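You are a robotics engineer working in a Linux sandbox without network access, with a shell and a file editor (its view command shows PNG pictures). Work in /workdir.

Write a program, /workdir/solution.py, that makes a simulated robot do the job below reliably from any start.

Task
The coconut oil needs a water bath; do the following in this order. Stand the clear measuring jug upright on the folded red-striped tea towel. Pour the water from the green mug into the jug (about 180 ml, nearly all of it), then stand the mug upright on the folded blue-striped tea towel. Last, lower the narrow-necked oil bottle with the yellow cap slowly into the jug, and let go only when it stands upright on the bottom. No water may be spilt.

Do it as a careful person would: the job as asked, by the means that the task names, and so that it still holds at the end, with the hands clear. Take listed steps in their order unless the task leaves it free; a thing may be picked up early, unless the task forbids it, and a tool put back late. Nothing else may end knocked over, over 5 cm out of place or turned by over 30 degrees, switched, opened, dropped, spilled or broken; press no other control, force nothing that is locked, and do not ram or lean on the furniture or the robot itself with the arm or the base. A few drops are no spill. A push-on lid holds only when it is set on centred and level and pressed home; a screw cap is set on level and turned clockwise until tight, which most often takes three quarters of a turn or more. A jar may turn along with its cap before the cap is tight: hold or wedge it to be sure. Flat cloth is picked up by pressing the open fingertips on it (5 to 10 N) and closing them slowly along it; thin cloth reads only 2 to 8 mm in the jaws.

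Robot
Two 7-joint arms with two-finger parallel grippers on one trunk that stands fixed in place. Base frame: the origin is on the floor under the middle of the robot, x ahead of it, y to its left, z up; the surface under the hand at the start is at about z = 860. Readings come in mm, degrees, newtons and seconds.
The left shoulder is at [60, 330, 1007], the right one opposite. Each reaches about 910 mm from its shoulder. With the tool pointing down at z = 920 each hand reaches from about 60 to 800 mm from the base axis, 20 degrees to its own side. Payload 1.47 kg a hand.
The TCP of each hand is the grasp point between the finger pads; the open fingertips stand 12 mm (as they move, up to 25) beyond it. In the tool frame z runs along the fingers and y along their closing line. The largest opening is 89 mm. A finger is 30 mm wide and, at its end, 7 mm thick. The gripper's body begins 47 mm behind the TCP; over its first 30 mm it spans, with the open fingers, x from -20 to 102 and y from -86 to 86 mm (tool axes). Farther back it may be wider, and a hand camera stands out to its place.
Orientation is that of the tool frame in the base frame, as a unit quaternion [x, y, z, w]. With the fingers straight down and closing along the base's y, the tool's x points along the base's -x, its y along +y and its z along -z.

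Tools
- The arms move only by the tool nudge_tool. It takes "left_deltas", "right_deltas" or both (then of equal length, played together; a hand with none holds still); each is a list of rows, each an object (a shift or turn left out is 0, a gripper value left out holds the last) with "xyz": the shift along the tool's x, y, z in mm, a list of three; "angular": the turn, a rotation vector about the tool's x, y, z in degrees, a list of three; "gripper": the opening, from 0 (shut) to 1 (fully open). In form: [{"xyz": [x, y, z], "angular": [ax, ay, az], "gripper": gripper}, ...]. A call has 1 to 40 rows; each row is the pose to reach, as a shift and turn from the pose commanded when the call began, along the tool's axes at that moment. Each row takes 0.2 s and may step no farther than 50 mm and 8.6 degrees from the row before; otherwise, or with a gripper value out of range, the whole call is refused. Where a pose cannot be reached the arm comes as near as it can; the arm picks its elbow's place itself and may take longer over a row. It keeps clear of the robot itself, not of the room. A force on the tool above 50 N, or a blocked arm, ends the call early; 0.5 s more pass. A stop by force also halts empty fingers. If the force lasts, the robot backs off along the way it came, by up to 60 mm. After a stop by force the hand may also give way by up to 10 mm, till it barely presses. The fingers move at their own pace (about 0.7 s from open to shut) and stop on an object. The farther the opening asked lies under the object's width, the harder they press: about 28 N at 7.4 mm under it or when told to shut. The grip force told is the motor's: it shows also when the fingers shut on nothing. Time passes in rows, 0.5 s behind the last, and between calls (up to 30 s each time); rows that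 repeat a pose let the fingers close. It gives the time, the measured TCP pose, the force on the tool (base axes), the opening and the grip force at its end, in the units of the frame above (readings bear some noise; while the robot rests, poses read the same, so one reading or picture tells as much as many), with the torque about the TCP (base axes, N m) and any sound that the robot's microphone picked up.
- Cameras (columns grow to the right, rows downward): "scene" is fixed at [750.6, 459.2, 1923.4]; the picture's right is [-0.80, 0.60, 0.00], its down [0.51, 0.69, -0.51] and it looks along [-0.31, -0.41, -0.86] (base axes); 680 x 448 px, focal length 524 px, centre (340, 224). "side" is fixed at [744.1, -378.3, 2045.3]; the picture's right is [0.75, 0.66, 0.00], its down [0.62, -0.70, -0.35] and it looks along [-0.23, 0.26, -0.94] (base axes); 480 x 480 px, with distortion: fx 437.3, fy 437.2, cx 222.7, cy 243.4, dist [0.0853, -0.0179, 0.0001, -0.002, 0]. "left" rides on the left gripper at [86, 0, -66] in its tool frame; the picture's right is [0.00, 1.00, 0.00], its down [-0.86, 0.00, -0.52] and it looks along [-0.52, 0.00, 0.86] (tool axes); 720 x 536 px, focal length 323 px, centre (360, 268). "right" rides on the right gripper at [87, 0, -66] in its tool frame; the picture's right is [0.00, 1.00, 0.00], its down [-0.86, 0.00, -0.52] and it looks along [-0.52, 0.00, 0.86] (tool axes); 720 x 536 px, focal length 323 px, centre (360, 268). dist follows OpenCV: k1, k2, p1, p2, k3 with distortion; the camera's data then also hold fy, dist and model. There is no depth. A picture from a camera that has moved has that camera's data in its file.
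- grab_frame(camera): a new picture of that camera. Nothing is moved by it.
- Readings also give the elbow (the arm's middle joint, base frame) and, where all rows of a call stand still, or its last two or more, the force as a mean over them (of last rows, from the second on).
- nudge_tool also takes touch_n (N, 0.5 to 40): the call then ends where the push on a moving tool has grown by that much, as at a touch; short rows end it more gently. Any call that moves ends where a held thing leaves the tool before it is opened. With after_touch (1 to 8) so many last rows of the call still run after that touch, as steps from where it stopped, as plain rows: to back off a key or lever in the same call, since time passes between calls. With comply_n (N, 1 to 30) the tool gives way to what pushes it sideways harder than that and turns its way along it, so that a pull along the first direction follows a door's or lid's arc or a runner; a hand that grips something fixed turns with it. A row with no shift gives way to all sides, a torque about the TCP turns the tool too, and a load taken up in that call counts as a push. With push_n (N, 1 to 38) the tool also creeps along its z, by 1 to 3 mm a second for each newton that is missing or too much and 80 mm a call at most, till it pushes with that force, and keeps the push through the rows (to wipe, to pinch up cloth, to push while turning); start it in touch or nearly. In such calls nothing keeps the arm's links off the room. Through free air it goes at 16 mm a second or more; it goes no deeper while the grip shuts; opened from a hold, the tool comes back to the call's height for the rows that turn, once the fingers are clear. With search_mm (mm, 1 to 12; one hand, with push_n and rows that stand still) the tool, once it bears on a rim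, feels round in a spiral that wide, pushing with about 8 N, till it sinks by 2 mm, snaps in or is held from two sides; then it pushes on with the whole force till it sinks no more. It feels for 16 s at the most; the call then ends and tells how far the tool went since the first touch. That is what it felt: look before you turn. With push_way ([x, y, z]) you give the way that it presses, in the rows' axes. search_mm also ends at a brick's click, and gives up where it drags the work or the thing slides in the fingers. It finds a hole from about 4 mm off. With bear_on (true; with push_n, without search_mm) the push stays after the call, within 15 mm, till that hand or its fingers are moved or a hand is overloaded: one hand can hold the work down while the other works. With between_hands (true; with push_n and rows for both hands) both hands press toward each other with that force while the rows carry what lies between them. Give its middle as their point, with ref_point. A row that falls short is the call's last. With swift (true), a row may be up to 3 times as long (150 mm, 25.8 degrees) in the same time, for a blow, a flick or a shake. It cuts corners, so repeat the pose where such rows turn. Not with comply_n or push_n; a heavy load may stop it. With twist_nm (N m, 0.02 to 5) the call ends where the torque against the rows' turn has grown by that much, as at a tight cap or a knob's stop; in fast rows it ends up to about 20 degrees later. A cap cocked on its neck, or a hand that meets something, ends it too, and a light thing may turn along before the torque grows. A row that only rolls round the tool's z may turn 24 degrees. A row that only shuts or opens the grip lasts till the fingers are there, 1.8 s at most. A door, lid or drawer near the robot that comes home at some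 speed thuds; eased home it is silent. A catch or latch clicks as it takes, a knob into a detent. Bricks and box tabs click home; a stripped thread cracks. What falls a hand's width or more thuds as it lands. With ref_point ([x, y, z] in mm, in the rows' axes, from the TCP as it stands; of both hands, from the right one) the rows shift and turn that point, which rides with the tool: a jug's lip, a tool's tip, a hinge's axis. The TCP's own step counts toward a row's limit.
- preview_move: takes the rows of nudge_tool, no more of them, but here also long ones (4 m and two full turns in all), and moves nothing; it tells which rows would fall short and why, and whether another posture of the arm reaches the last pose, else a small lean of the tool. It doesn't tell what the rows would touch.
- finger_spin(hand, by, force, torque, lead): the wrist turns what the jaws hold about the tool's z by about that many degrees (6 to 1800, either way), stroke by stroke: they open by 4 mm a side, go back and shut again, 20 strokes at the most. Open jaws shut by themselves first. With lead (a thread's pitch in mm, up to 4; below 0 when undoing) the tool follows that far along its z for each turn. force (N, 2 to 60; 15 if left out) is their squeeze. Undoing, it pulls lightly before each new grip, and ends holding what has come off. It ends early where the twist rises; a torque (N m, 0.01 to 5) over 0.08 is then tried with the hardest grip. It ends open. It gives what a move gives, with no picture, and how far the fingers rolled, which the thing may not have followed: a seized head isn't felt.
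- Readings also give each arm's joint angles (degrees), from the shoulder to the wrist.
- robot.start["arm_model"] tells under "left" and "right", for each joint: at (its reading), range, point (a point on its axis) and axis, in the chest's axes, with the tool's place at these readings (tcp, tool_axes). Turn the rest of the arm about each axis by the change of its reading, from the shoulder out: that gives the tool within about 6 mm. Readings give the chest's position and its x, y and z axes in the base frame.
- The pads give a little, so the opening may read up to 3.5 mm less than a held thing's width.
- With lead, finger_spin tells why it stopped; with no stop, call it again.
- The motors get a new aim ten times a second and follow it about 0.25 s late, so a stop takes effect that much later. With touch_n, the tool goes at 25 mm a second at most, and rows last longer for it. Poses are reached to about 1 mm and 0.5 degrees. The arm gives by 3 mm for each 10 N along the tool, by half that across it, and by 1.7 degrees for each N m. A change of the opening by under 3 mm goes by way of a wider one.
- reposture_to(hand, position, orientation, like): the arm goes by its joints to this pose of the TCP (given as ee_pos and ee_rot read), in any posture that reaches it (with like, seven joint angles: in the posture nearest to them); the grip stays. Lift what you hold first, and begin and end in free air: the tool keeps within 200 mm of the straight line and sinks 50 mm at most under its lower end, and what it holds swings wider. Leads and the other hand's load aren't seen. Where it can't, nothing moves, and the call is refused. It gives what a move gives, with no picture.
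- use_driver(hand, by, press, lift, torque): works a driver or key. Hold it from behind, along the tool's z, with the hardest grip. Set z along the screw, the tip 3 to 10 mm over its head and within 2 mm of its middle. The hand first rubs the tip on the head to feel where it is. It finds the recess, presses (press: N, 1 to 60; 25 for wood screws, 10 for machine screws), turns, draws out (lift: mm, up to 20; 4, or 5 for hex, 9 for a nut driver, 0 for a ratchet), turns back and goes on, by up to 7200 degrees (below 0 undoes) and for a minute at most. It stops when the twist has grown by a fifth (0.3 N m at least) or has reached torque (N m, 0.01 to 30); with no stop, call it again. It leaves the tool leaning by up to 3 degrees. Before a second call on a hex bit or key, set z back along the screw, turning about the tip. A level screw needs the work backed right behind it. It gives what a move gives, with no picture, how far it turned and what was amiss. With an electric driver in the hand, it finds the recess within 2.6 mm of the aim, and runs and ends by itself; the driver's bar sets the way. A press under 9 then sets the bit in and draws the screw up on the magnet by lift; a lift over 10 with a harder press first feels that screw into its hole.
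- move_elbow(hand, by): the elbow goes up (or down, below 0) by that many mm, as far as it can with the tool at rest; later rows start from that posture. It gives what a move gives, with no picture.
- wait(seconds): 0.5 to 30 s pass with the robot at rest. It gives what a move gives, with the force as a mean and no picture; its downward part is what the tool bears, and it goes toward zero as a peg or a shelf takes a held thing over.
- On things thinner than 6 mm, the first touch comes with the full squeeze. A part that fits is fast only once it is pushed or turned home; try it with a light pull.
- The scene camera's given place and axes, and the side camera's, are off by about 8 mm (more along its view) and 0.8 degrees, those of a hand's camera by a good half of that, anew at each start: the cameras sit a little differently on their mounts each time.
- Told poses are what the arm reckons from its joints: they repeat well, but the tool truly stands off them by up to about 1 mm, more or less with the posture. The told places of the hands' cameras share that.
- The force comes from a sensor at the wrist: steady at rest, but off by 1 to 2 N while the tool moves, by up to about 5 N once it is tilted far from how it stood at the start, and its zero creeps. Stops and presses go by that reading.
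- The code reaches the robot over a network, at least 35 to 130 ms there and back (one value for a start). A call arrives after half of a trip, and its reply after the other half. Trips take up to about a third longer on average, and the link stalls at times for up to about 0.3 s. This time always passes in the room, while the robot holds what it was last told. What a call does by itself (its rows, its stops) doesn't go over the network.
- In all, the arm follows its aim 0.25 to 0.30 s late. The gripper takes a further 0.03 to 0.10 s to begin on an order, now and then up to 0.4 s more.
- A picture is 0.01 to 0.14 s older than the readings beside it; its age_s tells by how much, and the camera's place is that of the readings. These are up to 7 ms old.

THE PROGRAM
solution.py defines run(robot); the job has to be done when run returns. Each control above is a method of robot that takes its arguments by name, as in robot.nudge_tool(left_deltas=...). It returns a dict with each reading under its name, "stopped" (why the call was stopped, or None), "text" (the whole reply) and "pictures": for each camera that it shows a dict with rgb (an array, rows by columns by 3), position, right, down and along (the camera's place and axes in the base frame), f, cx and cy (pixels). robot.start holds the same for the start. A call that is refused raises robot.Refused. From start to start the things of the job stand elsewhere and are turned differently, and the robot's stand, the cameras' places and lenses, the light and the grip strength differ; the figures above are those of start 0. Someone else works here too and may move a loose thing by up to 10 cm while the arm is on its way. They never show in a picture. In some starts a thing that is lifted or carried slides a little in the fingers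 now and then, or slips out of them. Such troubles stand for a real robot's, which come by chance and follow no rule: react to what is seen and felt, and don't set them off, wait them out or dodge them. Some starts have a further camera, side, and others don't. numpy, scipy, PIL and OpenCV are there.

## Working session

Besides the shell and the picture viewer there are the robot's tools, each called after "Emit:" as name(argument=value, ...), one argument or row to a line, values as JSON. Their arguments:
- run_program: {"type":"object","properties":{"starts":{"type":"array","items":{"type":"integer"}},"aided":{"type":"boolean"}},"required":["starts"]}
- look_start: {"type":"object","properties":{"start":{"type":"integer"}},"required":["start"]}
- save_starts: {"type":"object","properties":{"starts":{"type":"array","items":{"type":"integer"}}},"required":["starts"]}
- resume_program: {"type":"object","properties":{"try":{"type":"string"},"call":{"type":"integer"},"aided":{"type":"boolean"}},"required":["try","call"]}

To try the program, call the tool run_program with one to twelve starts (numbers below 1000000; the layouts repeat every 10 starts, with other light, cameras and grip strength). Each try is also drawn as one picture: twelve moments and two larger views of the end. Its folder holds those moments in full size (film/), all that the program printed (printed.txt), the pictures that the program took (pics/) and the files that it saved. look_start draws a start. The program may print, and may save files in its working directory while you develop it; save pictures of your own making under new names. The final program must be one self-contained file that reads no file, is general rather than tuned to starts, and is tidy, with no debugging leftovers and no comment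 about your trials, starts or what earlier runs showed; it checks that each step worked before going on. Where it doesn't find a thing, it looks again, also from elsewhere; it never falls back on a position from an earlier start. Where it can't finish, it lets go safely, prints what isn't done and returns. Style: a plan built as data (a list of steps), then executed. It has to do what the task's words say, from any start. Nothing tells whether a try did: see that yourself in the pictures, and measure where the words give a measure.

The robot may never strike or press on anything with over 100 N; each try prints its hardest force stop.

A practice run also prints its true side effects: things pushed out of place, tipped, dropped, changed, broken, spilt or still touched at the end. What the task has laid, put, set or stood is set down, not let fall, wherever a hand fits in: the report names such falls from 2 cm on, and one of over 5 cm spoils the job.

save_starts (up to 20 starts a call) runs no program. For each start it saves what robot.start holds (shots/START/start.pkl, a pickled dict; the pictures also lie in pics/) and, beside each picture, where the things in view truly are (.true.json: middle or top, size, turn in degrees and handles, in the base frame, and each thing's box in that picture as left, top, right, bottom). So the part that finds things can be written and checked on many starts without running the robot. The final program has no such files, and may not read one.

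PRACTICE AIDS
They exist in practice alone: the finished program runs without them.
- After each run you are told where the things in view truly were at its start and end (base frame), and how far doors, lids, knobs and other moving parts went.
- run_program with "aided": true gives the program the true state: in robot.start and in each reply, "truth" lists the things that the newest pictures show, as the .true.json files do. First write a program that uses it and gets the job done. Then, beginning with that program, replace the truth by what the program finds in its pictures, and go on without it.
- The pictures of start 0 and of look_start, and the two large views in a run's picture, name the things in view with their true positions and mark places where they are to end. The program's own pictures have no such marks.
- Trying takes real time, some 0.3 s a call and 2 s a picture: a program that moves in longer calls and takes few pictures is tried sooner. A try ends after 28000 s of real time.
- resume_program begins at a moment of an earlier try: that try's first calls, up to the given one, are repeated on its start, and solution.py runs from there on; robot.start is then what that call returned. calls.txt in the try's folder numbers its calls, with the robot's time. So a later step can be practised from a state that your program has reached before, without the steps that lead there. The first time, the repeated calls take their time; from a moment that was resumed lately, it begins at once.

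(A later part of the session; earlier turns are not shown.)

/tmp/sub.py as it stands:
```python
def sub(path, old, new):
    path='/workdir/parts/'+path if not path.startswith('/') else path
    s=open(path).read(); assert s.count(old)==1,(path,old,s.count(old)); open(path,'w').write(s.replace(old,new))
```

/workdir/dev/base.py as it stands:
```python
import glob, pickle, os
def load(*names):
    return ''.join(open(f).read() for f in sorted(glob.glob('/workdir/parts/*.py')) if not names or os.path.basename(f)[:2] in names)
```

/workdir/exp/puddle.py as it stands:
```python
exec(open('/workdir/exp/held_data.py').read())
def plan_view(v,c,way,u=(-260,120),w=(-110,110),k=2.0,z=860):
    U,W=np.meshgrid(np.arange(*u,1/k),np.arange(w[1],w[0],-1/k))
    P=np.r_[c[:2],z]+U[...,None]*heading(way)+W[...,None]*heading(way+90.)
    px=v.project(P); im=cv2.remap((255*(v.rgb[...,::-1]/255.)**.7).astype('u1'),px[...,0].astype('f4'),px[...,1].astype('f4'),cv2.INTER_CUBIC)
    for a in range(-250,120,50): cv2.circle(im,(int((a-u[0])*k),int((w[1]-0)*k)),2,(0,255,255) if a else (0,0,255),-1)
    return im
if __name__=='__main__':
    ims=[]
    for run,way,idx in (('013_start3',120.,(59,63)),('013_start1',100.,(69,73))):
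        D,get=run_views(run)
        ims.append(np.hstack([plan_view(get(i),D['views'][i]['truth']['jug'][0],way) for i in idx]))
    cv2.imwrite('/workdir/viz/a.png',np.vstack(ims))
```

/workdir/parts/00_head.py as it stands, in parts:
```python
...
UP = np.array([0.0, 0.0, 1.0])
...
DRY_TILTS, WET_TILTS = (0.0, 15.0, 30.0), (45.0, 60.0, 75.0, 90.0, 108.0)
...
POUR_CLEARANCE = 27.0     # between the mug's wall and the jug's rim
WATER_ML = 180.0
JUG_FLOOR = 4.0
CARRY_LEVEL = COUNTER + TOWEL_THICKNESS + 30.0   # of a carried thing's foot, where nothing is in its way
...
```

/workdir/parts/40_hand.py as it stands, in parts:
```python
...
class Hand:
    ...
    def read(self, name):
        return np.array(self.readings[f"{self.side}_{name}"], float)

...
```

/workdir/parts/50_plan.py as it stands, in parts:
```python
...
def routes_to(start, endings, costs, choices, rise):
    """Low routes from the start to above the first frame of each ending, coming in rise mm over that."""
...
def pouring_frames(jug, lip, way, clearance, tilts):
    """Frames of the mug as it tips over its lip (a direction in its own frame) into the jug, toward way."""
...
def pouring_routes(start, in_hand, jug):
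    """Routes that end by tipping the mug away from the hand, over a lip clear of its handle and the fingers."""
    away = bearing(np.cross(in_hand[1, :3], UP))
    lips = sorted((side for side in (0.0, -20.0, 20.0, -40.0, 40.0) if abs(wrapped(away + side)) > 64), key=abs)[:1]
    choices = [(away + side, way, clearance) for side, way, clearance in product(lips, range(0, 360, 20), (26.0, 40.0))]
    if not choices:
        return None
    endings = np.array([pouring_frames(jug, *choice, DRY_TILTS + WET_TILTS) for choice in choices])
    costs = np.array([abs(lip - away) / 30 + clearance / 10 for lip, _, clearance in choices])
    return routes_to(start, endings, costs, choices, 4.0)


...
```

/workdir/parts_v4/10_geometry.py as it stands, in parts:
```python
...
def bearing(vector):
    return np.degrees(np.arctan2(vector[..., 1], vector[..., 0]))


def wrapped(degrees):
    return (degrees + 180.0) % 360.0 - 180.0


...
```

```bash
cd /workdir; export OMP_NUM_THREADS=1; cat exp/pud3.py; cat exp/kinsim.py; cat exp/held_data.py; cat exp/sw.py; python3 exp/sw.py 021
```

```text
exec(open('/workdir/exp/puddle.py').read().split('if __name__')[0])
import glob,os,re
runs=sorted(os.path.basename(p) for p in glob.glob(f'/workdir/runs/{sys.argv[1]}_*'))
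ims=[]
for run in runs:
    txt=open(f'/workdir/runs/{run}/log.txt').read()
    if 'poured' not in txt or not os.path.exists(f'/workdir/runs/{run}/dev.pkl'): continue
    D,get=run_views(run); V=D['views']
    pre=txt[:txt.index(' poured ')]
    way=float(re.findall(r'carry \S+ \(\S+, (\d+), ',pre)[-1]); n=int(re.search(r'v(\d+)\] poured',txt).group(1))
    c=V[n]['things']['jug'][0][:3,3]
    P=np.array([np.r_[c[:2],860]+u*heading(way)+w*heading(way+90.) for u in range(-230,-69,20) for w in (-40,0,40)])
    def merit(i):
        v=get(i); hulls=[placed(F,SH[k].hull) for k,(F,h) in V[i]['things'].items()]
        ahead=((P-v.origin)@v.axes[:,2]>0)
        return (sample(v.behind(hulls).clear,v.project(P))*ahead).mean()**3/np.linalg.norm(v.origin-P.mean(0))
    best=sorted(range(n+1,len(V)),key=merit)[-1]
    im=plan_view(get(best),c,way,u=(-270,60),w=(-95,95),k=1.5)
    cv2.putText(im,f'{run} v{best} '+re.search(r'poured \[\D*(\d+)',txt.replace('float64','')).group(1)+' ml',(5,18),0,.55,(0,255,255),1)
    ims.append(im)
while len(ims)%3: ims.append(0*ims[0])
cv2.imwrite('/workdir/viz/a.png',np.vstack([np.hstack(ims[i:i+3]) for i in range(0,len(ims),3)]))
import sys,time; sys.path[:0]=['/workdir','/workdir/dev']
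from base import *
LOG=[]; HOPS=[]
def log(*a): LOG.append(a)
exec(load())
import builtins
MSG=[]
def print(*a): MSG.append(' '.join(map(str,a)))
P=builtins.print
np.set_printoptions(precision=0,suppress=True,linewidth=200)
class Fake:
    class Refused(Exception): pass
    def __init__(s,start):
        s.start=start; s.ch={k:Chain(start,k) for k in('left','right')}
        s.q={k:np.radians(start[k+'_joint angles']) for k in s.ch}; s.w={k:89. for k in s.ch}; s.t=0; s.grab=None
        s.start={**start,**s.out()}
    def T(s,k): return s.ch[k].forward(s.q[k][None])[0][0]
    def out(s):
        o={'stopped':None}
        for k in s.ch:
            T=s.T(k); o.update({k+'_ee_pos':T[:3,3],k+'_ee_rot':Rotation.from_matrix(T[:3,:3]).as_quat(),k+'_joint angles':np.degrees(s.q[k]),k+'_width':s.w[k],
                k+'_mean force':np.zeros(3),k+'_grip_force':0,k+'_wrist_force':0,k+'_ft_torque':0})
        return o
    def nudge_tool(s,**kw):
        for k in s.ch:
            if k+'_deltas' in kw:
                T0=s.T(k)
                for r in kw[k+'_deltas']:
                    s.t+=.2
                    if 'gripper' in r: s.w[k]=r['gripper']*89 or s.grab
                    if 'xyz' in r:
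                        g=T0@pose(r['xyz'],Rotation.from_rotvec(r['angular'],degrees=True).as_matrix())
                        s.q[k]=np.clip(s.ch[k].solve(s.q[k][None],g[None],4)[0][0],s.ch[k].low,s.ch[k].high)
        return s.out()
    def reposture_to(s,hand,position,orientation,like): HOPS.append(np.abs(np.degrees(s.q[hand])-like).max()); s.q[hand]=np.radians(like); return s.out()
    def wait(s,seconds): return s.out()
RUNS=sorted(glob.glob('/workdir/runs/018_*'),key=lambda s:s[-1])
def layout(seed,mover):
    rng=np.random.default_rng(seed); D=pickle.load(open(RUNS[seed%10]+'/dev.pkl','rb')); t=D['views'][16]['truth']
    cl=Clutter(D['points']); U=rng.uniform
    for _ in range(100000):
        L={'jug':(U(360,600),U(60,180)),'red':(U(360,470),U(-200,-60)),'mug':(U(370,540),U(-580,-400)),'blue':(U(410,560),U(300,430)),'bottle':t['bottle'][0][:2]}
        if seed>=1000: L={k:v+U(-50,50,2)*(k!='bottle' or v[0]<700) for k,v in L.items()}
        L={k:pose(np.r_[v,860.],turn(UP,U(0,360))) for k,v in L.items()}
        k=rng.choice(['jug','mug','bottle'])
        if mover: L[k]=shifted(L[k],U(50,100)*heading(U(0,360)))
        if seed<10: L={k:pose(np.r_[t[k][0][:2],860.],turn(UP,float(t[k][1]))) for k in L}
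        th={s:Thing(s,L[s.name],seen=True) for s in (JUG,MUG,BOTTLE)}
        posts=[np.array(posts_of(x)) for x in th.values()]
        ok=all((cl.distance(np.c_[p[:,:2],np.full(len(p),900)])>p[:,2]+20).all() and (p[:,0]-p[:,2]>270).all() for p in posts[:2])
        ok&=cl.distance(L['bottle'][None,:3,3]+40*UP)[0]>45 or gap(L['bottle'],pose(t['bottle'][0]))[0]<3
        ok&=all(cl.distance(L[c][None,:3,3]+40*UP)[0]>110 for c in('red','blue'))
        ok&=all(gap(L[a],L[b])[0]>(170 if 'jug' in (a,b) else 140) for a,b in combinations(L,2))
        if ok or seed<10: return D,cl,L,th
def simulate(seed,mover=False):
    D,cl,L,th=layout(seed,mover); R=Fake(D['start']); MSG.clear(); LOG.clear()
    def surv(job):
        for hand in job.hands:
            goal = pose((400.0, hand.outward * 380, 1290.0), pointing(0.0, 60.0, True)); hand.travel(goal, hand.chain.postures(goal[None])[0][0])
        job.things=th; job.towels={c:at_height(L[c],877.) for c in('red','blue')}; job.clutter=cl
        job.nearest=min(f[0,3] for f in L.values())
    PLAN[0]=Step('find',surv,has_surveyed)
    def loc(job,thing,views,reach=0): thing.seen=True; R.grab=thing.shape.jaws-0.8; return 0
    def down(job,thing,goal,leeway=0):
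        hand=thing.holder; job.carry(thing,at_height(goal,thing.now[2,3])); job.carry(thing,goal)
        if gap(thing.now,goal)[0]>3: print('SHORT',thing.shape.name,gap(thing.now,goal))
        thing.left_at(goal[2,3]); hand.open_to(thing.shape.opening); hand.move(shifted(hand.pose,65*UP),pace=GENTLE); hand.rise(HOVER)
    Job.view=lambda *a:None; Job.locate=loc; Job.glance=lambda *a:None; Job.locate_towel=lambda *a:False; Job.check_grip=lambda job,th:setattr(th,'seen',True) or False; Job.set_down=down
    PLAN[3]=Step('pour',pour,lambda job,*a:job.steepest>96,(MUG,JUG))
    run(R)
    return L,R.t
if __name__=='__main__':
    for seed in range(int(sys.argv[1]),int(sys.argv[2])):
        t0=time.time(); L,t=simulate(seed,seed%2 and seed>=10)
        g=[(a[1][0],a[2][0],round(float(a[4]),1)) for a in LOG if a[0]=='grasp']
        P(seed,'OK ' if MSG[-1].startswith('All') else 'BAD',f"mug {L['mug'][:2,3]} {bearing(L['mug'][:3,0]):.0f} red {L['red'][:2,3]}",' '.join(f'{a}{b}:{c}' for a,b,c in g[:7]),dict(Counter(m[-45:] for m in MSG[:-1])) or '',f'{time.time()-t0:.0f}s',flush=True)
import sys; sys.path[:0]=['/workdir','/workdir/dev']
from base import *
def log(*a): pass
exec(load('00','10','20','30')); exec(open('/workdir/dev/rv.py').read())
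SH={'jug':JUG,'mug':MUG,'bottle':BOTTLE}
def held_cases(runs,name):
    out=[]
    for run in runs:
        D,get=run_views(run); V=D['views']
        for i,m in enumerate(V):
            if name not in m['things'] or 'gripped' not in m: continue
            F,h=m['things'][name]
            if h!=m['side'] or name not in m['truth']: continue
            if i and V[i-1]['side']==h and abs(V[i-1]['t']-m['t'])<0.8: continue
            if i>1 and V[i-2]['side']==h and abs(V[i-2]['t']-m['t'])<0.8: continue
            other=[j for j in range(max(i-3,0),min(i+4,len(V))) if V[j]['side']!=h and abs(V[j]['t']-m['t'])<1.0]
            out.append(dict(run=run,i=i,j=other[0] if other else None,get=get,m=m,nominal=m['T']@m['gripped'][name],truth=m['truth'][name]))
    return out
def centre(name,F): return placed(F,np.array([[{'jug':15,'mug':19}.get(name,0),0,{'jug':72.5,'mug':47.5,'bottle':100.5}[name]]]))[0]
def tilt(F): return np.degrees(np.arccos(np.clip(F[2,2],-1,1)))
import glob,re,sys
rows=[]
for d in sorted(sum((glob.glob(f'/workdir/runs/{p}_*') for p in sys.argv[1:]),[])):
    L=open(d+'/log.txt').read().replace('np.float64','').split('\n'); g=None
    for i,l in enumerate(L):
        if 'handle mug' in l: yaw=float(re.search(r'yaw (\S+)',l)[1]); ye=float(l.split('yaw')[-1].split()[0])
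        if 'grasp' in l and 'mug' in l: m=re.search(r'az (\S+) pitch (\S+)',l); g=((float(m[1])-yaw+180)%360-180,m[2])
        if ' closed ' in l: c=l.split('closed')[1].split()[:2]; ye_=ye if g else 0
        m=re.search(r'carried False (\S+) mug .* tilt 10[6-9] \|.* tilt (\d+)',l)
        if m and 'tilt 30' in L[i-1]: rows.append((g[1],round(g[0]),ye_,c[0],c[1],108-int(m[2]),d[-11:]))
for r in sorted(rows): print(*r)
55 -180 -2.0 77.40 27.8 3 021_start10
55 -180 -1.0 77.10 23.2 3 021_start28
55 -180 1.0 77.20 20.9 42 021_start39
55 -179 -2.0 77.60 23.2 3 021_start38
55 -179 0.0 77.10 22.9 41 021_start28
55 -150 -1.0 77.50 27.8 1 021_start27
55 150 0.0 77.90 21.1 6 021_start39
55 150 0.0 77.90 27.2 4 021_start35
55 150 1.0 78.00 27.6 0 021_start21
55 179 -1.0 77.30 28.3 42 021_start36
55 179 -0.0 77.30 22.7 27 021_start83
65 150 0.0 78.00 27.9 8 021_start25
```

```bash
cd /workdir; export OMP_NUM_THREADS=1; python3 exp/pud3.py 021; ls runs/021_start36; tail -30 runs/021_start36/printed.txt
```

```text
calls.txt
dev.pkl
film
film.png
log.txt
pics
printed.txt
solution.py
pour the mug's water into the jug: the mug did not touch down where it should
pour the mug's water into the jug: the mug did not touch down where it should
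pour the mug's water into the jug: the mug did not touch down where it should
pour the mug's water into the jug: the mug did not touch down where it should
pour the mug's water into the jug: the mug did not touch down where it should
pour the mug's water into the jug: the jug is not seen standing
pour the mug's water into the jug: the mug did not touch down where it should
Not done: pour the mug's water into the jug; stand the mug on the blue towel; lower the bottle into the jug; take the hands clear and look it all over
real 2548 cpu 39 MB 391
```

View /workdir/viz/a.png

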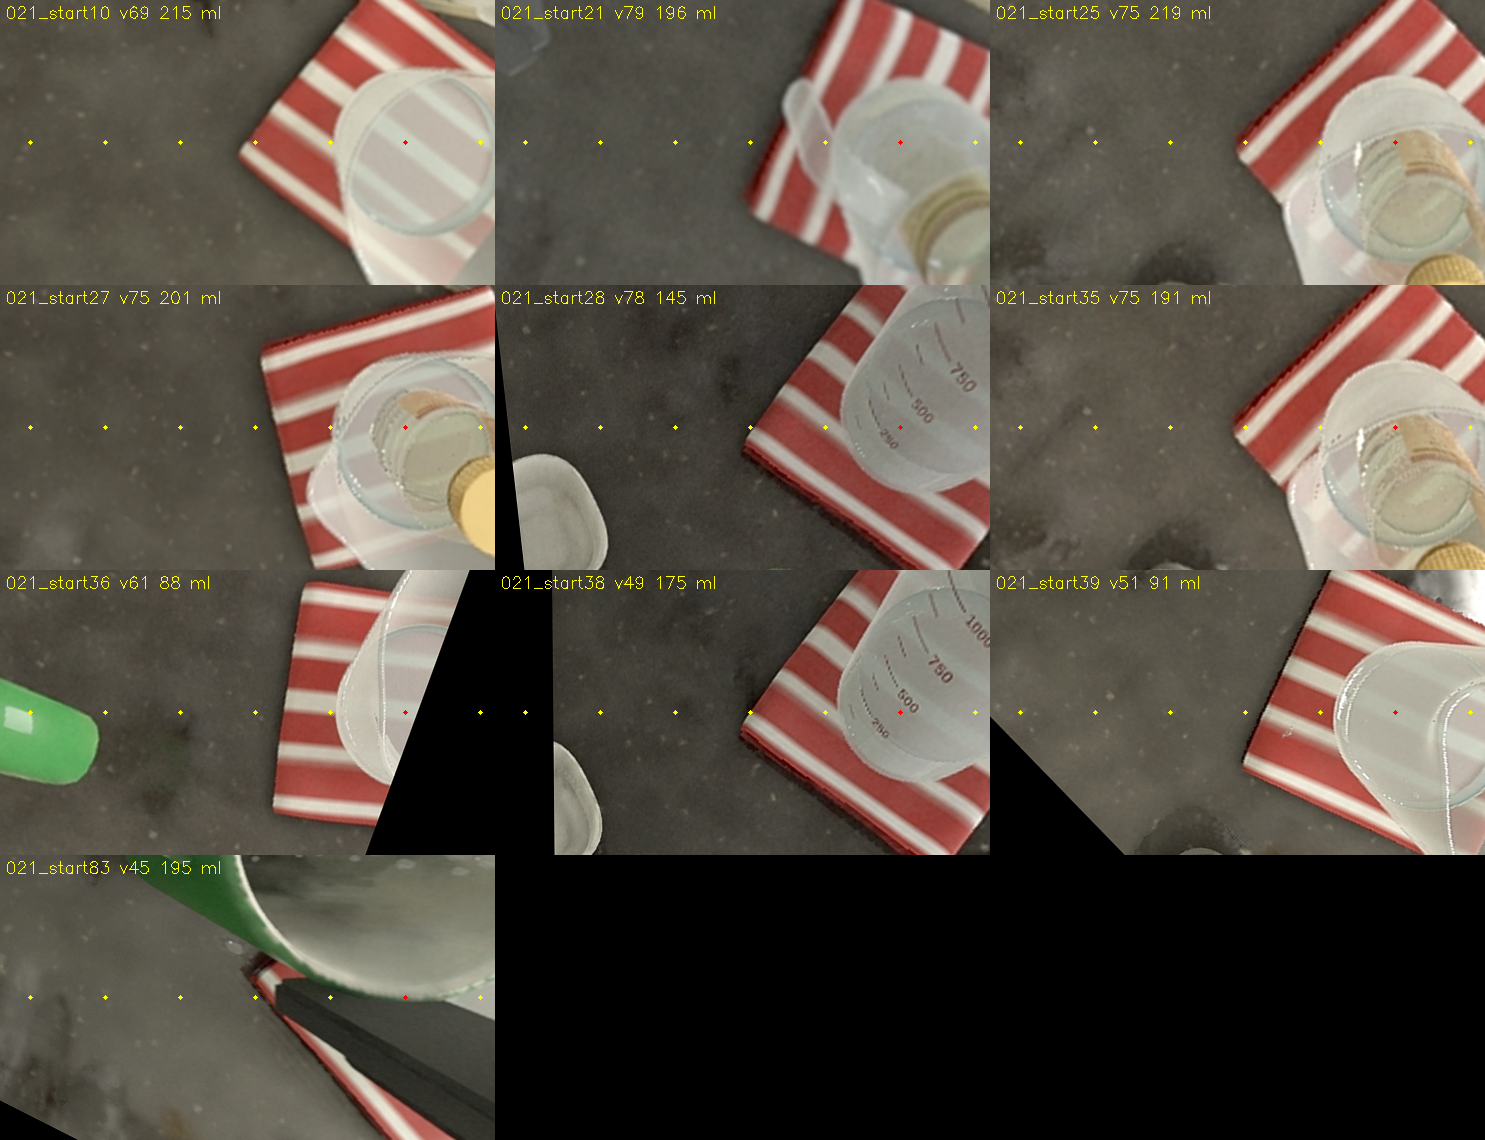

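```bash
cd /workdir; export OMP_NUM_THREADS=1; cp -r parts parts_v5; python3 - <<'E'
exec(open('/tmp/sub.py').read())
sub('50_plan.py','''    """Routes that end by tipping the mug away from the hand, over a lip clear of its handle and the fingers."""
    away = bearing(np.cross(in_hand[1, :3], UP))
    lips = sorted((side for side in (0.0, -20.0, 20.0, -40.0, 40.0) if abs(wrapped(away + side)) > 64), key=abs)[:1]
    choices = [(away + side, way, clearance) for side, way, clearance in product(lips, range(0, 360, 20), (26.0, 40.0))]
    if not choices:
        return None
    endings = np.array([pouring_frames(jug, *choice, DRY_TILTS + WET_TILTS) for choice in choices])
    costs = np.array([abs(lip - away) / 30 + clearance / 10 for lip, _, clearance in choices])
    return routes_to(start, endings, costs, choices, 4.0)
''','''    """Routes that end by tipping the mug over a lip that is clear of its handle and the fingers.

    The lip lies well to one side of the hand: tipped straight ahead, the mug would swing between the pads.
    """
    away = bearing(np.cross(in_hand[1, :3], UP))
    lips = [away + side for side in (-POUR_SIDE, POUR_SIDE) if abs(wrapped(away + side)) > 70]
    choices = list(product(lips, range(0, 360, 20), (38.0, 52.0)))
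    if not choices:
        return None
    endings = np.array([pouring_frames(jug, *choice, DRY_TILTS + WET_TILTS) for choice in choices])
    return routes_to(start, endings, np.array([clearance / 10 for *_, clearance in choices]), choices, 4.0)
''')
sub('00_head.py','''WATER_ML = 180.0
''','''POUR_SIDE = 60.0          # round the mug's rim, from the point opposite the hand to the lip
WATER_ML = 180.0
''')
E
(python3 exp/kinsim.py 0 20 > /tmp/k1.txt &  python3 exp/kinsim.py 1000 1020 > /tmp/k2.txt; wait); cut -c1-220 /tmp/k1.txt /tmp/k2.txt
```

```text
0 OK  mug [ 531. -532.] -74 red [ 390. -186.] lj:0.4 rm:11.1 lm:0.4 rb:6.7  12s
1 OK  mug [ 423. -517.] 140 red [ 460. -182.] lj:0.6 rm:11.5 lm:0.4 rb:2.4  10s
2 OK  mug [ 445. -488.] 109 red [ 425. -177.] lj:0.5 rm:11.5 lm:0.4 rb:7.2  10s
3 OK  mug [ 407. -501.] -115 red [ 445. -191.] lj:0.5 rm:10.7 lm:0.4 rb:7.4  11s
4 OK  mug [ 382. -445.] -133 red [381. -67.] lj:0.4 rm:11.0 lm:0.4 rb:inf lb:2.4  11s
5 OK  mug [ 520. -569.] -47 red [ 433. -137.] lj:0.5 rm:11.8 lm:0.4 rb:8.3  10s
6 OK  mug [ 377. -492.] 55 red [ 429. -170.] lj:0.4 rm:10.6 lm:0.4 rb:7.8  11s
7 OK  mug [ 510. -482.] -104 red [ 398. -182.] lj:0.4 rm:10.8 lm:0.5 rb:7.2  12s
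8 OK  mug [ 376. -492.] -144 red [ 370. -127.] lj:0.4 rm:11.7 lm:0.4 rb:9.2  12s
9 OK  mug [ 485. -409.] -22 red [446. -94.] lj:0.4 rm:11.3 lm:0.4 rb:2.3  13s
10 OK  mug [ 394. -417.] -174 red [376. -96.] lj:0.4 rm:11.6 lm:0.5 rb:6.9  11s
11 OK  mug [ 537. -543.] 85 red [ 450. -123.] lj:0.4 rm:10.7 lm:0.4 rb:2.3  12s
12 OK  mug [ 414. -546.] 23 red [411. -70.] lj:0.4 rm:10.7 lm:0.4 rb:7.1  12s
13 OK  mug [ 422. -385.] 11 red [ 450. -130.] lj:0.4 rm:11.1 lm:0.4 rb:7.9  11s
14 OK  mug [ 535. -526.] -119 red [ 385. -109.] lj:0.4 rm:10.9 lm:0.4 rb:inf lb:2.4  13s
15 OK  mug [ 506. -586.] -79 red [ 398. -194.] lj:0.5 rm:10.6 lm:0.4 rb:8.0  12s
16 OK  mug [ 476. -576.] 67 red [ 370. -151.] lj:0.4 rm:10.6 lm:0.5 rb:7.9  13s
17 OK  mug [ 453. -429.] 82 red [ 421. -100.] lj:0.4 rm:10.7 lm:0.9 rb:7.5  11s
18 OK  mug [ 535. -478.] 113 red [ 391. -188.] lj:0.5 rm:11.2 lm:0.4 rb:9.2  10s
19 OK  mug [ 360. -509.] -26 red [ 390. -192.] lj:0.5 rm:10.9 lm:0.5 rb:2.8  12s
1000 OK  mug [ 429. -497.] -9 red [ 442. -197.] lj:0.5 rm:10.5 lm:0.4 rb:6.4  12s
1001 OK  mug [ 347. -563.] -98 red [ 379. -124.] lj:0.4 rm:10.7 lm:0.4 rb:2.2  12s
1002 OK  mug [ 373. -517.] 167 red [ 373. -204.] lj:0.5 rm:11.1 lm:0.5 rb:7.2  11s
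1003 OK  mug [ 503. -486.] -11 red [ 386. -143.] lj:0.4 rm:11.2 lm:0.4 rb:8.5  11s
1004 OK  mug [ 430. -430.] -89 red [ 389. -175.] lj:0.5 rm:10.6 lm:0.5 rb:2.3  12s
1005 OK  mug [ 496. -490.] -148 red [ 415. -217.] lj:0.6 rm:10.9 lm:0.5 rb:8.1  10s
1006 OK  mug [ 464. -523.] 50 red [ 429. -140.] lj:0.4 rm:10.6 lm:0.4 rb:9.3  11s
1007 OK  mug [ 464. -435.] 122 red [387. -95.] lj:1.0 rm:11.3 lm:1.6 rb:7.5  11s
1008 OK  mug [ 529. -393.] -100 red [353. -92.] lj:0.4 rm:11.6 lm:0.7 rb:8.3  12s
1009 OK  mug [ 367. -523.] 169 red [ 441. -118.] lj:0.8 rm:14.1 lm:0.4 rb:inf lb:inf rb:-2.1 lb:inf {'ug: there is no way for the bottle to the jug': 1} 16s
1010 OK  mug [ 468. -397.] -10 red [437. -25.] lj:0.4 rm:12.0 lm:6.2 rb:6.1  11s
1011 OK  mug [ 462. -440.] 174 red [404. -98.] lj:0.4 rm:11.0 lm:0.4 rb:2.6  11s
1012 OK  mug [ 359. -556.] 145 red [419. -35.] lj:0.6 rm:13.0 rm:inf lm:9.4 rb:6.8  9s
1013 OK  mug [ 378. -539.] -108 red [ 392. -131.] lj:0.4 rm:11.2 lm:0.4 rb:8.3  12s
1014 OK  mug [ 356. -583.] -14 red [ 332. -116.] lj:0.4 rm:10.6 lm:0.4 rb:3.3  14s
1015 OK  mug [ 413. -433.] -135 red [ 406. -224.] lj:0.8 rm:11.1 lm:0.5 rb:8.2  12s
1016 OK  mug [ 464. -486.] -81 red [ 384. -168.] lj:0.4 rm:10.6 lm:0.5 rb:7.9  13s
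1017 OK  mug [ 430. -404.] 4 red [ 423. -129.] lj:0.4 rm:10.5 lm:0.9 rb:7.8  11s
1018 OK  mug [ 369. -578.] 76 red [ 356. -135.] lj:0.4 rm:10.7 lm:0.4 rb:9.6  11s
1019 OK  mug [ 445. -553.] 164 red [ 491. -204.] rj:0.3 rm:13.6 lm:0.5 rb:2.7  10s
```

```bash
cd /workdir; export OMP_NUM_THREADS=1; cat exp/h15.py; cat dev/rv.py; cat exp/ktrace.py; grep -n "grasp\|carry \|mug" runs/021_start36/log.txt | sed 's/np.float64//g; s/ \+/ /g' | cut -c1-200 | sed -n 8,75p
```

```text
exec(open('/workdir/exp/held_data.py').read())
runs=sorted(os.path.basename(p) for p in glob.glob('/workdir/runs/01[89]_*') if os.path.exists(p+'/dev.pkl'))
for name in ('mug','bottle'):
    R=[]
    for run in runs:
        for c in held_cases([run],name):
            v=c['get'](c['i']); F,s=find_held(v,SH[name],c['nominal'],c['m']['T'])
            e=np.linalg.norm(c['truth'][3]-centre(name,F)); e0=np.linalg.norm(c['truth'][3]-centre(name,c['nominal']))
            R.append((s,e,e0,tilt(F)-c['truth'][2],run,c['i']))
    print(name,len(R),'score pct',np.percentile([r[0] for r in R],[0,2,10,50]).round(2),'err pct',np.percentile([r[1] for r in R],[50,90,98,100]).round(1))
    for r in sorted(R):
        if r[0]<0.72 or r[1]>5 or r[2]>10: print('  s %.2f err %.1f nominal err %.1f dtilt %.0f %s v%d'%r)
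# exec after load(): views of a run
import pickle, glob, json, os
def run_views(run):
    D = pickle.load(open(f'/workdir/runs/{run}/dev.pkl', 'rb'))
    files = sorted(f for f in glob.glob(f'/workdir/runs/{run}/pics/*.png') if not os.path.basename(f).startswith('000_'))
    files.sort(key=lambda f: int(os.path.basename(f).split('_')[0]))
    assert len(files) == len(D['views']), (len(files), len(D['views']))
    def get(i):
        m = D['views'][i]
        pic = dict(m['picture'], rgb=cv2.imread(files[i])[..., ::-1])
        v = View(pic, D['mount'][m['side']], m['boxes'], m['balls']); v.meta = m; v.file = files[i]
        return v
    return D, get
def draw(v, shape, frame, col=(0, 255, 255), im=None, up=1):
    if im is None: im = cv2.resize(v.rgb[..., ::-1], None, fx=up, fy=up, interpolation=cv2.INTER_CUBIC).copy()
    for c in (shape.foot, shape.rim):
        for p in (v.project(placed(frame, circle(*c, 40))) + .5) * up: cv2.circle(im, (int(p[0]), int(p[1])), 1, col, -1)
    if shape.handle:
        for p in (v.project(placed(frame, shape.handle_line)) + .5) * up: cv2.circle(im, (int(p[0]), int(p[1])), 1, col, -1)
    return im
import sys; argv=sys.argv[1:]; sys.argv=['x']; exec(open('/workdir/exp/kinsim.py').read().split("if __name__")[0])
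import traceback
_la=Thing.left_at
def la(s,l): _la(s,l); P('  left',s.shape.name,s.frame[:3,3],round(bearing(s.frame[:3,0])))
Thing.left_at=la
def log(*a):
    if a[0]=='grasp': P('  grasp',a[1],a[2],a[3],round(a[4],1))
_rec=Job.recover
def rec(job):
    tb=sys.exc_info(); P('  MISHAP',tb[1],[f.name for f in traceback.extract_tb(tb[2])][1:]) if tb[1] else 0
    for h in job.hands: P('     ',h.side,h.pose[:3,3],np.degrees(h.joints),h.chain.margin(h.joints[None]))
    _rec(job)
Job.recover=rec
for seed in map(int,argv):
    P('==',seed); L,_=simulate(seed,seed%2 and seed>=10); P({k:v[:2,3] for k,v in L.items()})
51:[167s #102 v31] spot mug [ 376.8 -492.2 860. ] yaw 0 0.68 ERR [-0.4 -0.6 0. ]
53:[167s #102 v31] handle mug [ 376.8 -492.2 860. ] yaw 56 ERR [-0.4 -0.6 0. ] yaw 0
55:[167s #102 v31] spot mug [ 376.6 -492.4 860. ] yaw 0 0.68 ERR [-0.6 -0.8 0. ]
59:[167s #102 v31] grasp right mug 16 5.70 [ 376.8 -492.2 932.6] az -125 pitch 55 ((180.0), 120, 26.0) 
60:[184s #110 v32] spot mug [ 377.8 -491.2 860. ] yaw 0 0.47 ERR [0.6 0.4 0. ]
62:[184s #110 v32] handle mug [ 377.8 -491.2 860. ] yaw 56 ERR [0.6 0.4 0. ] yaw 0
63:[188s #113 v33] spot mug [ 375.9 -492.3 860. ] yaw 0 0.55 ERR [-1.2 -0.7 0. ]
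65:[188s #113 v33] handle mug [ 375.9 -492.3 860. ] yaw 54 ERR [-1.2 -0.7 0. ] yaw -1
67:[198s #117 v33] carried False 77.30 mug foot [ 375. -493. 907.] tilt 0 | true-est [0.8 1.2 0.7] tilt 0 J [ -6. -11. -2. 130. -31. 82. -51.] 
68:[198s #118 v34] grip mug foot [ 375. -492. 907.] tilt 1 | true-est [0.7 1.2 0.5] tilt 0 0.92 ((0.22880902199443462), (0.6260742196538915)) 
76:[198s #120 v36] carry 5.43 ((180.0), 120, 26.0) 907.00 
77:[206s #121 v36] carried False 77.30 mug foot [ 411. -373. 1053.] tilt 0 | true-est [0.4 0.7 0.6] tilt 1 J [-13. -2. -10. 96. 22. 115. 41.] 
78:[206s #122 v37] grip mug foot [ 411. -373. 1053.] tilt 2 | true-est [ 1.1 -0.4 -0.1] tilt 1 0.92 ((2.3840260840057867), (2.554566333408949)) 
79:[210s #123 v37] carried False 77.30 mug foot [ 457. -219. 1053.] tilt 0 | true-est [ 0.5 -0.5 -0.9] tilt 2 J [ -3. 0. -0. 95. 32. 105. 59.] 
83:[210s #126 v40] grip mug foot [ 457. -219. 1053.] tilt 0 | true-est [ 0.1 -0.8 -0.6] tilt 2 0.91 ((1.3098918387952327), (1.951918253793134)) 
84:[212s #127 v40] carried False 77.30 mug foot [ 458. -220. 1049.] tilt 0 | true-est [ 0.3 0.1 -0.6] tilt 2 J [ -3. 0. -0. 96. 31. 105. 59.] 
85:[217s #129 v40] carried False 77.30 mug foot [ 478. -257. 1063.] tilt 30 | true-est [ 0.4 -0.4 -0.3] tilt 28 J [ 2. -10. 8. 101. 8. 91. 70.] 
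86:[217s #130 v41] grip mug foot [ 478. -257. 1063.] tilt 29 | true-est [-0.1 0.4 0.7] tilt 28 0.94 ((0.044356086159706154), (0.7561471081978398)) 
90:[219s #132 v42] carried False 77.30 mug foot [ 478. -256. 1062.] tilt 30 | true-est [-0.1 0.9 -0. ] tilt 29 J [ 2. -10. 8. 102. 7. 90. 70.] 
91:[222s #133 v42] carried False 77.30 mug foot [ 477. -252. 1116.] tilt 108 | true-est [ 5. -8.8 -33.4] tilt 66 J [ 2. -7. 50. 123. -60. 97. 123.] 
92:[223s #135 v43] grip mug foot [ 480. -259. 1054.] tilt 75 | true-est [-3.8 6.8 1.5] tilt 66 0.82 ((21.67652748390903), (32.6656913805945)) 
93:[225s #136 v43] carried False 77.30 mug foot [ 478. -255. 1119.] tilt 106 | true-est [ -7.1 13.1 -50.6] tilt 39 J [ 10. 13. 53. 125. -84. 130. 135.] 
94:[225s #137 v44] grip mug foot [ 478. -255. 1119.] tilt 106 | true-est [ -7.1 13.1 -50.6] tilt 39 0.24 ((21.67652748390903), (32.6656913805945)) 
95:[235s #139 v44] carried False 77.30 mug foot [ 427. -167. 1088.] tilt 35 | true-est [-4.7 7.2 15. ] tilt 59 J [ -7. 1. 3. 91. 32. 108. 61.] 
97:[237s #141 v45] grip mug foot [ 401. -122. 1102.] tilt 50 | true-est [ 18.5 -32.2 12.7] tilt 59 0.59 ((59.77930890517919), (47.91286496191411)) 
98:[244s #142 v45] carried False 77.30 mug foot [ 411. -373. 907.] tilt 0 | true-est [ 7.8 -12.7 37.8] tilt 8 J [ -6. -26. 0. 135. -11. 64. 58.] 
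99:[244s #142 v45] STEP pour the mug's water into the jug 
107:[244s #144 v47] carry 13.62 ((180.0), 120, 40.0) 907.00 
108:[247s #145 v47] carried False 77.30 mug foot [ 411. -373. 1053.] tilt 0 | true-est [ 8. -12.3 37.7] tilt 8 J [ -7. -23. 1. 109. -10. 87. 54.] 
109:[247s #146 v48] grip mug foot [ 422. -392. 1070.] tilt 6 | true-est [-0.8 2.7 19.1] tilt 8 0.65 ((37.62914507841625), (41.92549970678621)) 
110:[247s #146 v48] carry -4.71 (3, 0) 1069.63 
111:[250s #147 v48] carried False 77.30 mug foot [ 412. -420. 1070.] tilt 0 | true-est [-0.3 0.7 19.1] tilt 14 J [ -8. -20. -5. 105. -6. 90. 47.] 
112:[250s #148 v49] grip mug foot [ 411. -419. 1068.] tilt 0 | true-est [ 0.3 -0.3 20.1] tilt 14 0.63 ((39.337303543268966), (41.684442870083274)) 
113:[252s #149 v49] carried False 77.30 mug foot [ 412. -420. 1068.] tilt 0 | true-est [ 0.3 -0.2 20.2] tilt 14 J [ -8. -19. -5. 105. -6. 90. 47.] 
114:[262s #151 v49] carried False 77.30 mug foot [ 412. -420. 870.] tilt 0 | true-est [ 0.8 -0.9 20.8] tilt 14 J [ -9. -20. -6. 138. -8. 58. 49.] 
115:[267s #153 v49] carried False 77.30 mug foot [ 413. -420. 851.] tilt 0 | true-est [ 0.7 -0.3 20. ] tilt 14 J [ -9. -19. -6. 140. -8. 54. 49.] 
116:[270s #155 v49] carried False 77.30 mug foot [ 412. -419. 849.] tilt 0 | true-est [ 0.6 -0.9 20.4] tilt 14 J [ -9. -19. -6. 140. -8. 54. 49.] 
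117:[272s #157 v49] carried False 77.30 mug foot [ 412. -421. 848.] tilt 0 | true-est [ 0.6 -0.9 20.7] tilt 14 J [ -9. -18. -5. 140. -8. 54. 50.] 
118:[275s #159 v49] carried False 77.30 mug foot [ 412. -421. 846.] tilt 0 | true-est [ 0.5 -1. 21.2] tilt 14 J [ -9. -18. -5. 140. -8. 54. 50.] 
119:[278s #161 v49] carried False 77.30 mug foot [ 412. -421. 845.] tilt 0 | true-est [ 0.3 -0.8 20. ] tilt 14 J [ -9. -18. -5. 140. -8. 54. 50.] 
120:[281s #163 v49] carried False 77.30 mug foot [ 412. -420. 844.] tilt 0 | true-est [ 1.1 -0.6 20.6] tilt 14 J [ -9. -18. -5. 141. -8. 53. 50.] 
121:[281s #164 v50] grip mug foot [ 413. -422. 846.] tilt 1 | true-est [ 0. 1.2 18.7] tilt 14 0.69 ((36.75955135619549), (41.23460619612578)) 
123:[288s #165 v50] carried False 77.30 mug foot [ 413. -423. 1068.] tilt 1 | true-est [-0.2 1.1 18.9] tilt 14 J [ -9. -19. -4. 105. -6. 90. 46.] 
124:>>> pour the mug's water into the jug: the mug did not touch down where it should
125:[288s #165 v50] STEP pour the mug's water into the jug 
133:[288s #167 v52] carry inf ((180.0), 0, 26.0) 1068.37 
134:[288s #167 v52] carry -3.63 (0, 45) 1068.37 
135:[295s #168 v52] carried False 77.30 mug foot [ 379. 35. 1069.] tilt 0 | true-est [-1.1 0.8 19.2] tilt 15 J [19. 5. 32. 79. -8. 94. 65.] 
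136:[295s #169 v53] grip mug foot [ 376. 36. 1067.] tilt 1 | true-est [ 1.2 0.2 21.2] tilt 15 0.63 ((39.608636829694326), (41.8286033163415)) 
137:[297s #170 v53] carried False 77.30 mug foot [ 377. 36. 1068.] tilt 0 | true-est [ 1. 0.2 20.4] tilt 14 J [19. 5. 33. 80. -9. 93. 66.] 
138:[307s #172 v53] carried False 77.30 mug foot [377. 34. 870.] tilt 0 | true-est [ 0.9 0.1 20.9] tilt 14 J [ 18. 3. 31. 114. -9. 60. 68.] 
139:[312s #174 v53] carried False 77.30 mug foot [376. 34. 850.] tilt 0 | true-est [ 1.4 0. 21.3] tilt 14 J [ 18. 5. 31. 116. -10. 58. 69.] 
140:[314s #176 v53] carried False 77.30 mug foot [376. 34. 849.] tilt 0 | true-est [ 1.3 0.2 20.2] tilt 14 J [ 18. 5. 31. 116. -10. 58. 69.] 
141:[317s #178 v53] carried False 77.30 mug foot [376. 34. 848.] tilt 0 | true-est [ 1. 0.2 20.4] tilt 14 J [ 18. 5. 31. 116. -10. 58. 69.] 
142:[320s #180 v53] carried False 77.30 mug foot [376. 34. 847.] tilt 0 | true-est [ 1.1 0.3 20.8] tilt 14 J [ 18. 5. 31. 116. -10. 57. 69.] 
143:[323s #182 v53] carried False 77.30 mug foot [376. 34. 846.] tilt 0 | true-est [ 1. 0.3 20.9] tilt 14 J [ 18. 5. 31. 116. -10. 57. 69.] 
144:[326s #184 v53] carried False 77.30 mug foot [376. 34. 845.] tilt 0 | true-est [ 0.9 0.4 21. ] tilt 14 J [ 18. 5. 31. 116. -10. 57. 69.] 
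145:[326s #185 v54] grip mug foot [379. 33. 846.] tilt 1 | true-est [-1. 0.9 19.3] tilt 14 0.69 ((37.32082666512162), (41.170638279952605)) 
147:[333s #186 v54] carried False 77.30 mug foot [ 379. 33. 1067.] tilt 1 | true-est [-0.8 0.8 19. ] tilt 14 J [20. 5. 32. 80. -9. 93. 65.] 
148:>>> pour the mug's water into the jug: the mug did not touch down where it should
149:[333s #186 v54] STEP pour the mug's water into the jug 
157:[333s #188 v56] carry inf ((180.0), 0, 26.0) 1067.39 
158:[333s #188 v56] carry -1.11 (0, 0) 1067.39 
159:[336s #189 v56] carried False 77.30 mug foot [ 483. 35. 1067.] tilt 0 | true-est [-0.8 0.3 18.9] tilt 14 J [ 24. 25. 29. 54. -18. 100. 60.] 
160:[336s #190 v57] grip mug foot [ 480. 35. 1065.] tilt 0 | true-est [ 1.4 -0.3 20.9] tilt 14 0.65 ((40.033275714667596), (41.690132944586956)) 
161:[338s #191 v57] carried False 77.30 mug foot [ 481. 36. 1066.] tilt 0 | true-est [ 1.2 0.3 21. ] tilt 14 J [ 24. 26. 28. 53. -18. 100. 60.] 
162:[348s #193 v57] carried False 77.30 mug foot [482. 35. 870.] tilt 0 | true-est [ 1.6 0.2 20.6] tilt 14 J [ 18. 19. 27. 96. -16. 65. 64.] 
163:[353s #195 v57] carried False 77.30 mug foot [482. 34. 850.] tilt 0 | true-est [ 1.3 0.3 20.8] tilt 14 J [ 18. 20. 26. 98. -16. 62. 64.] 
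```

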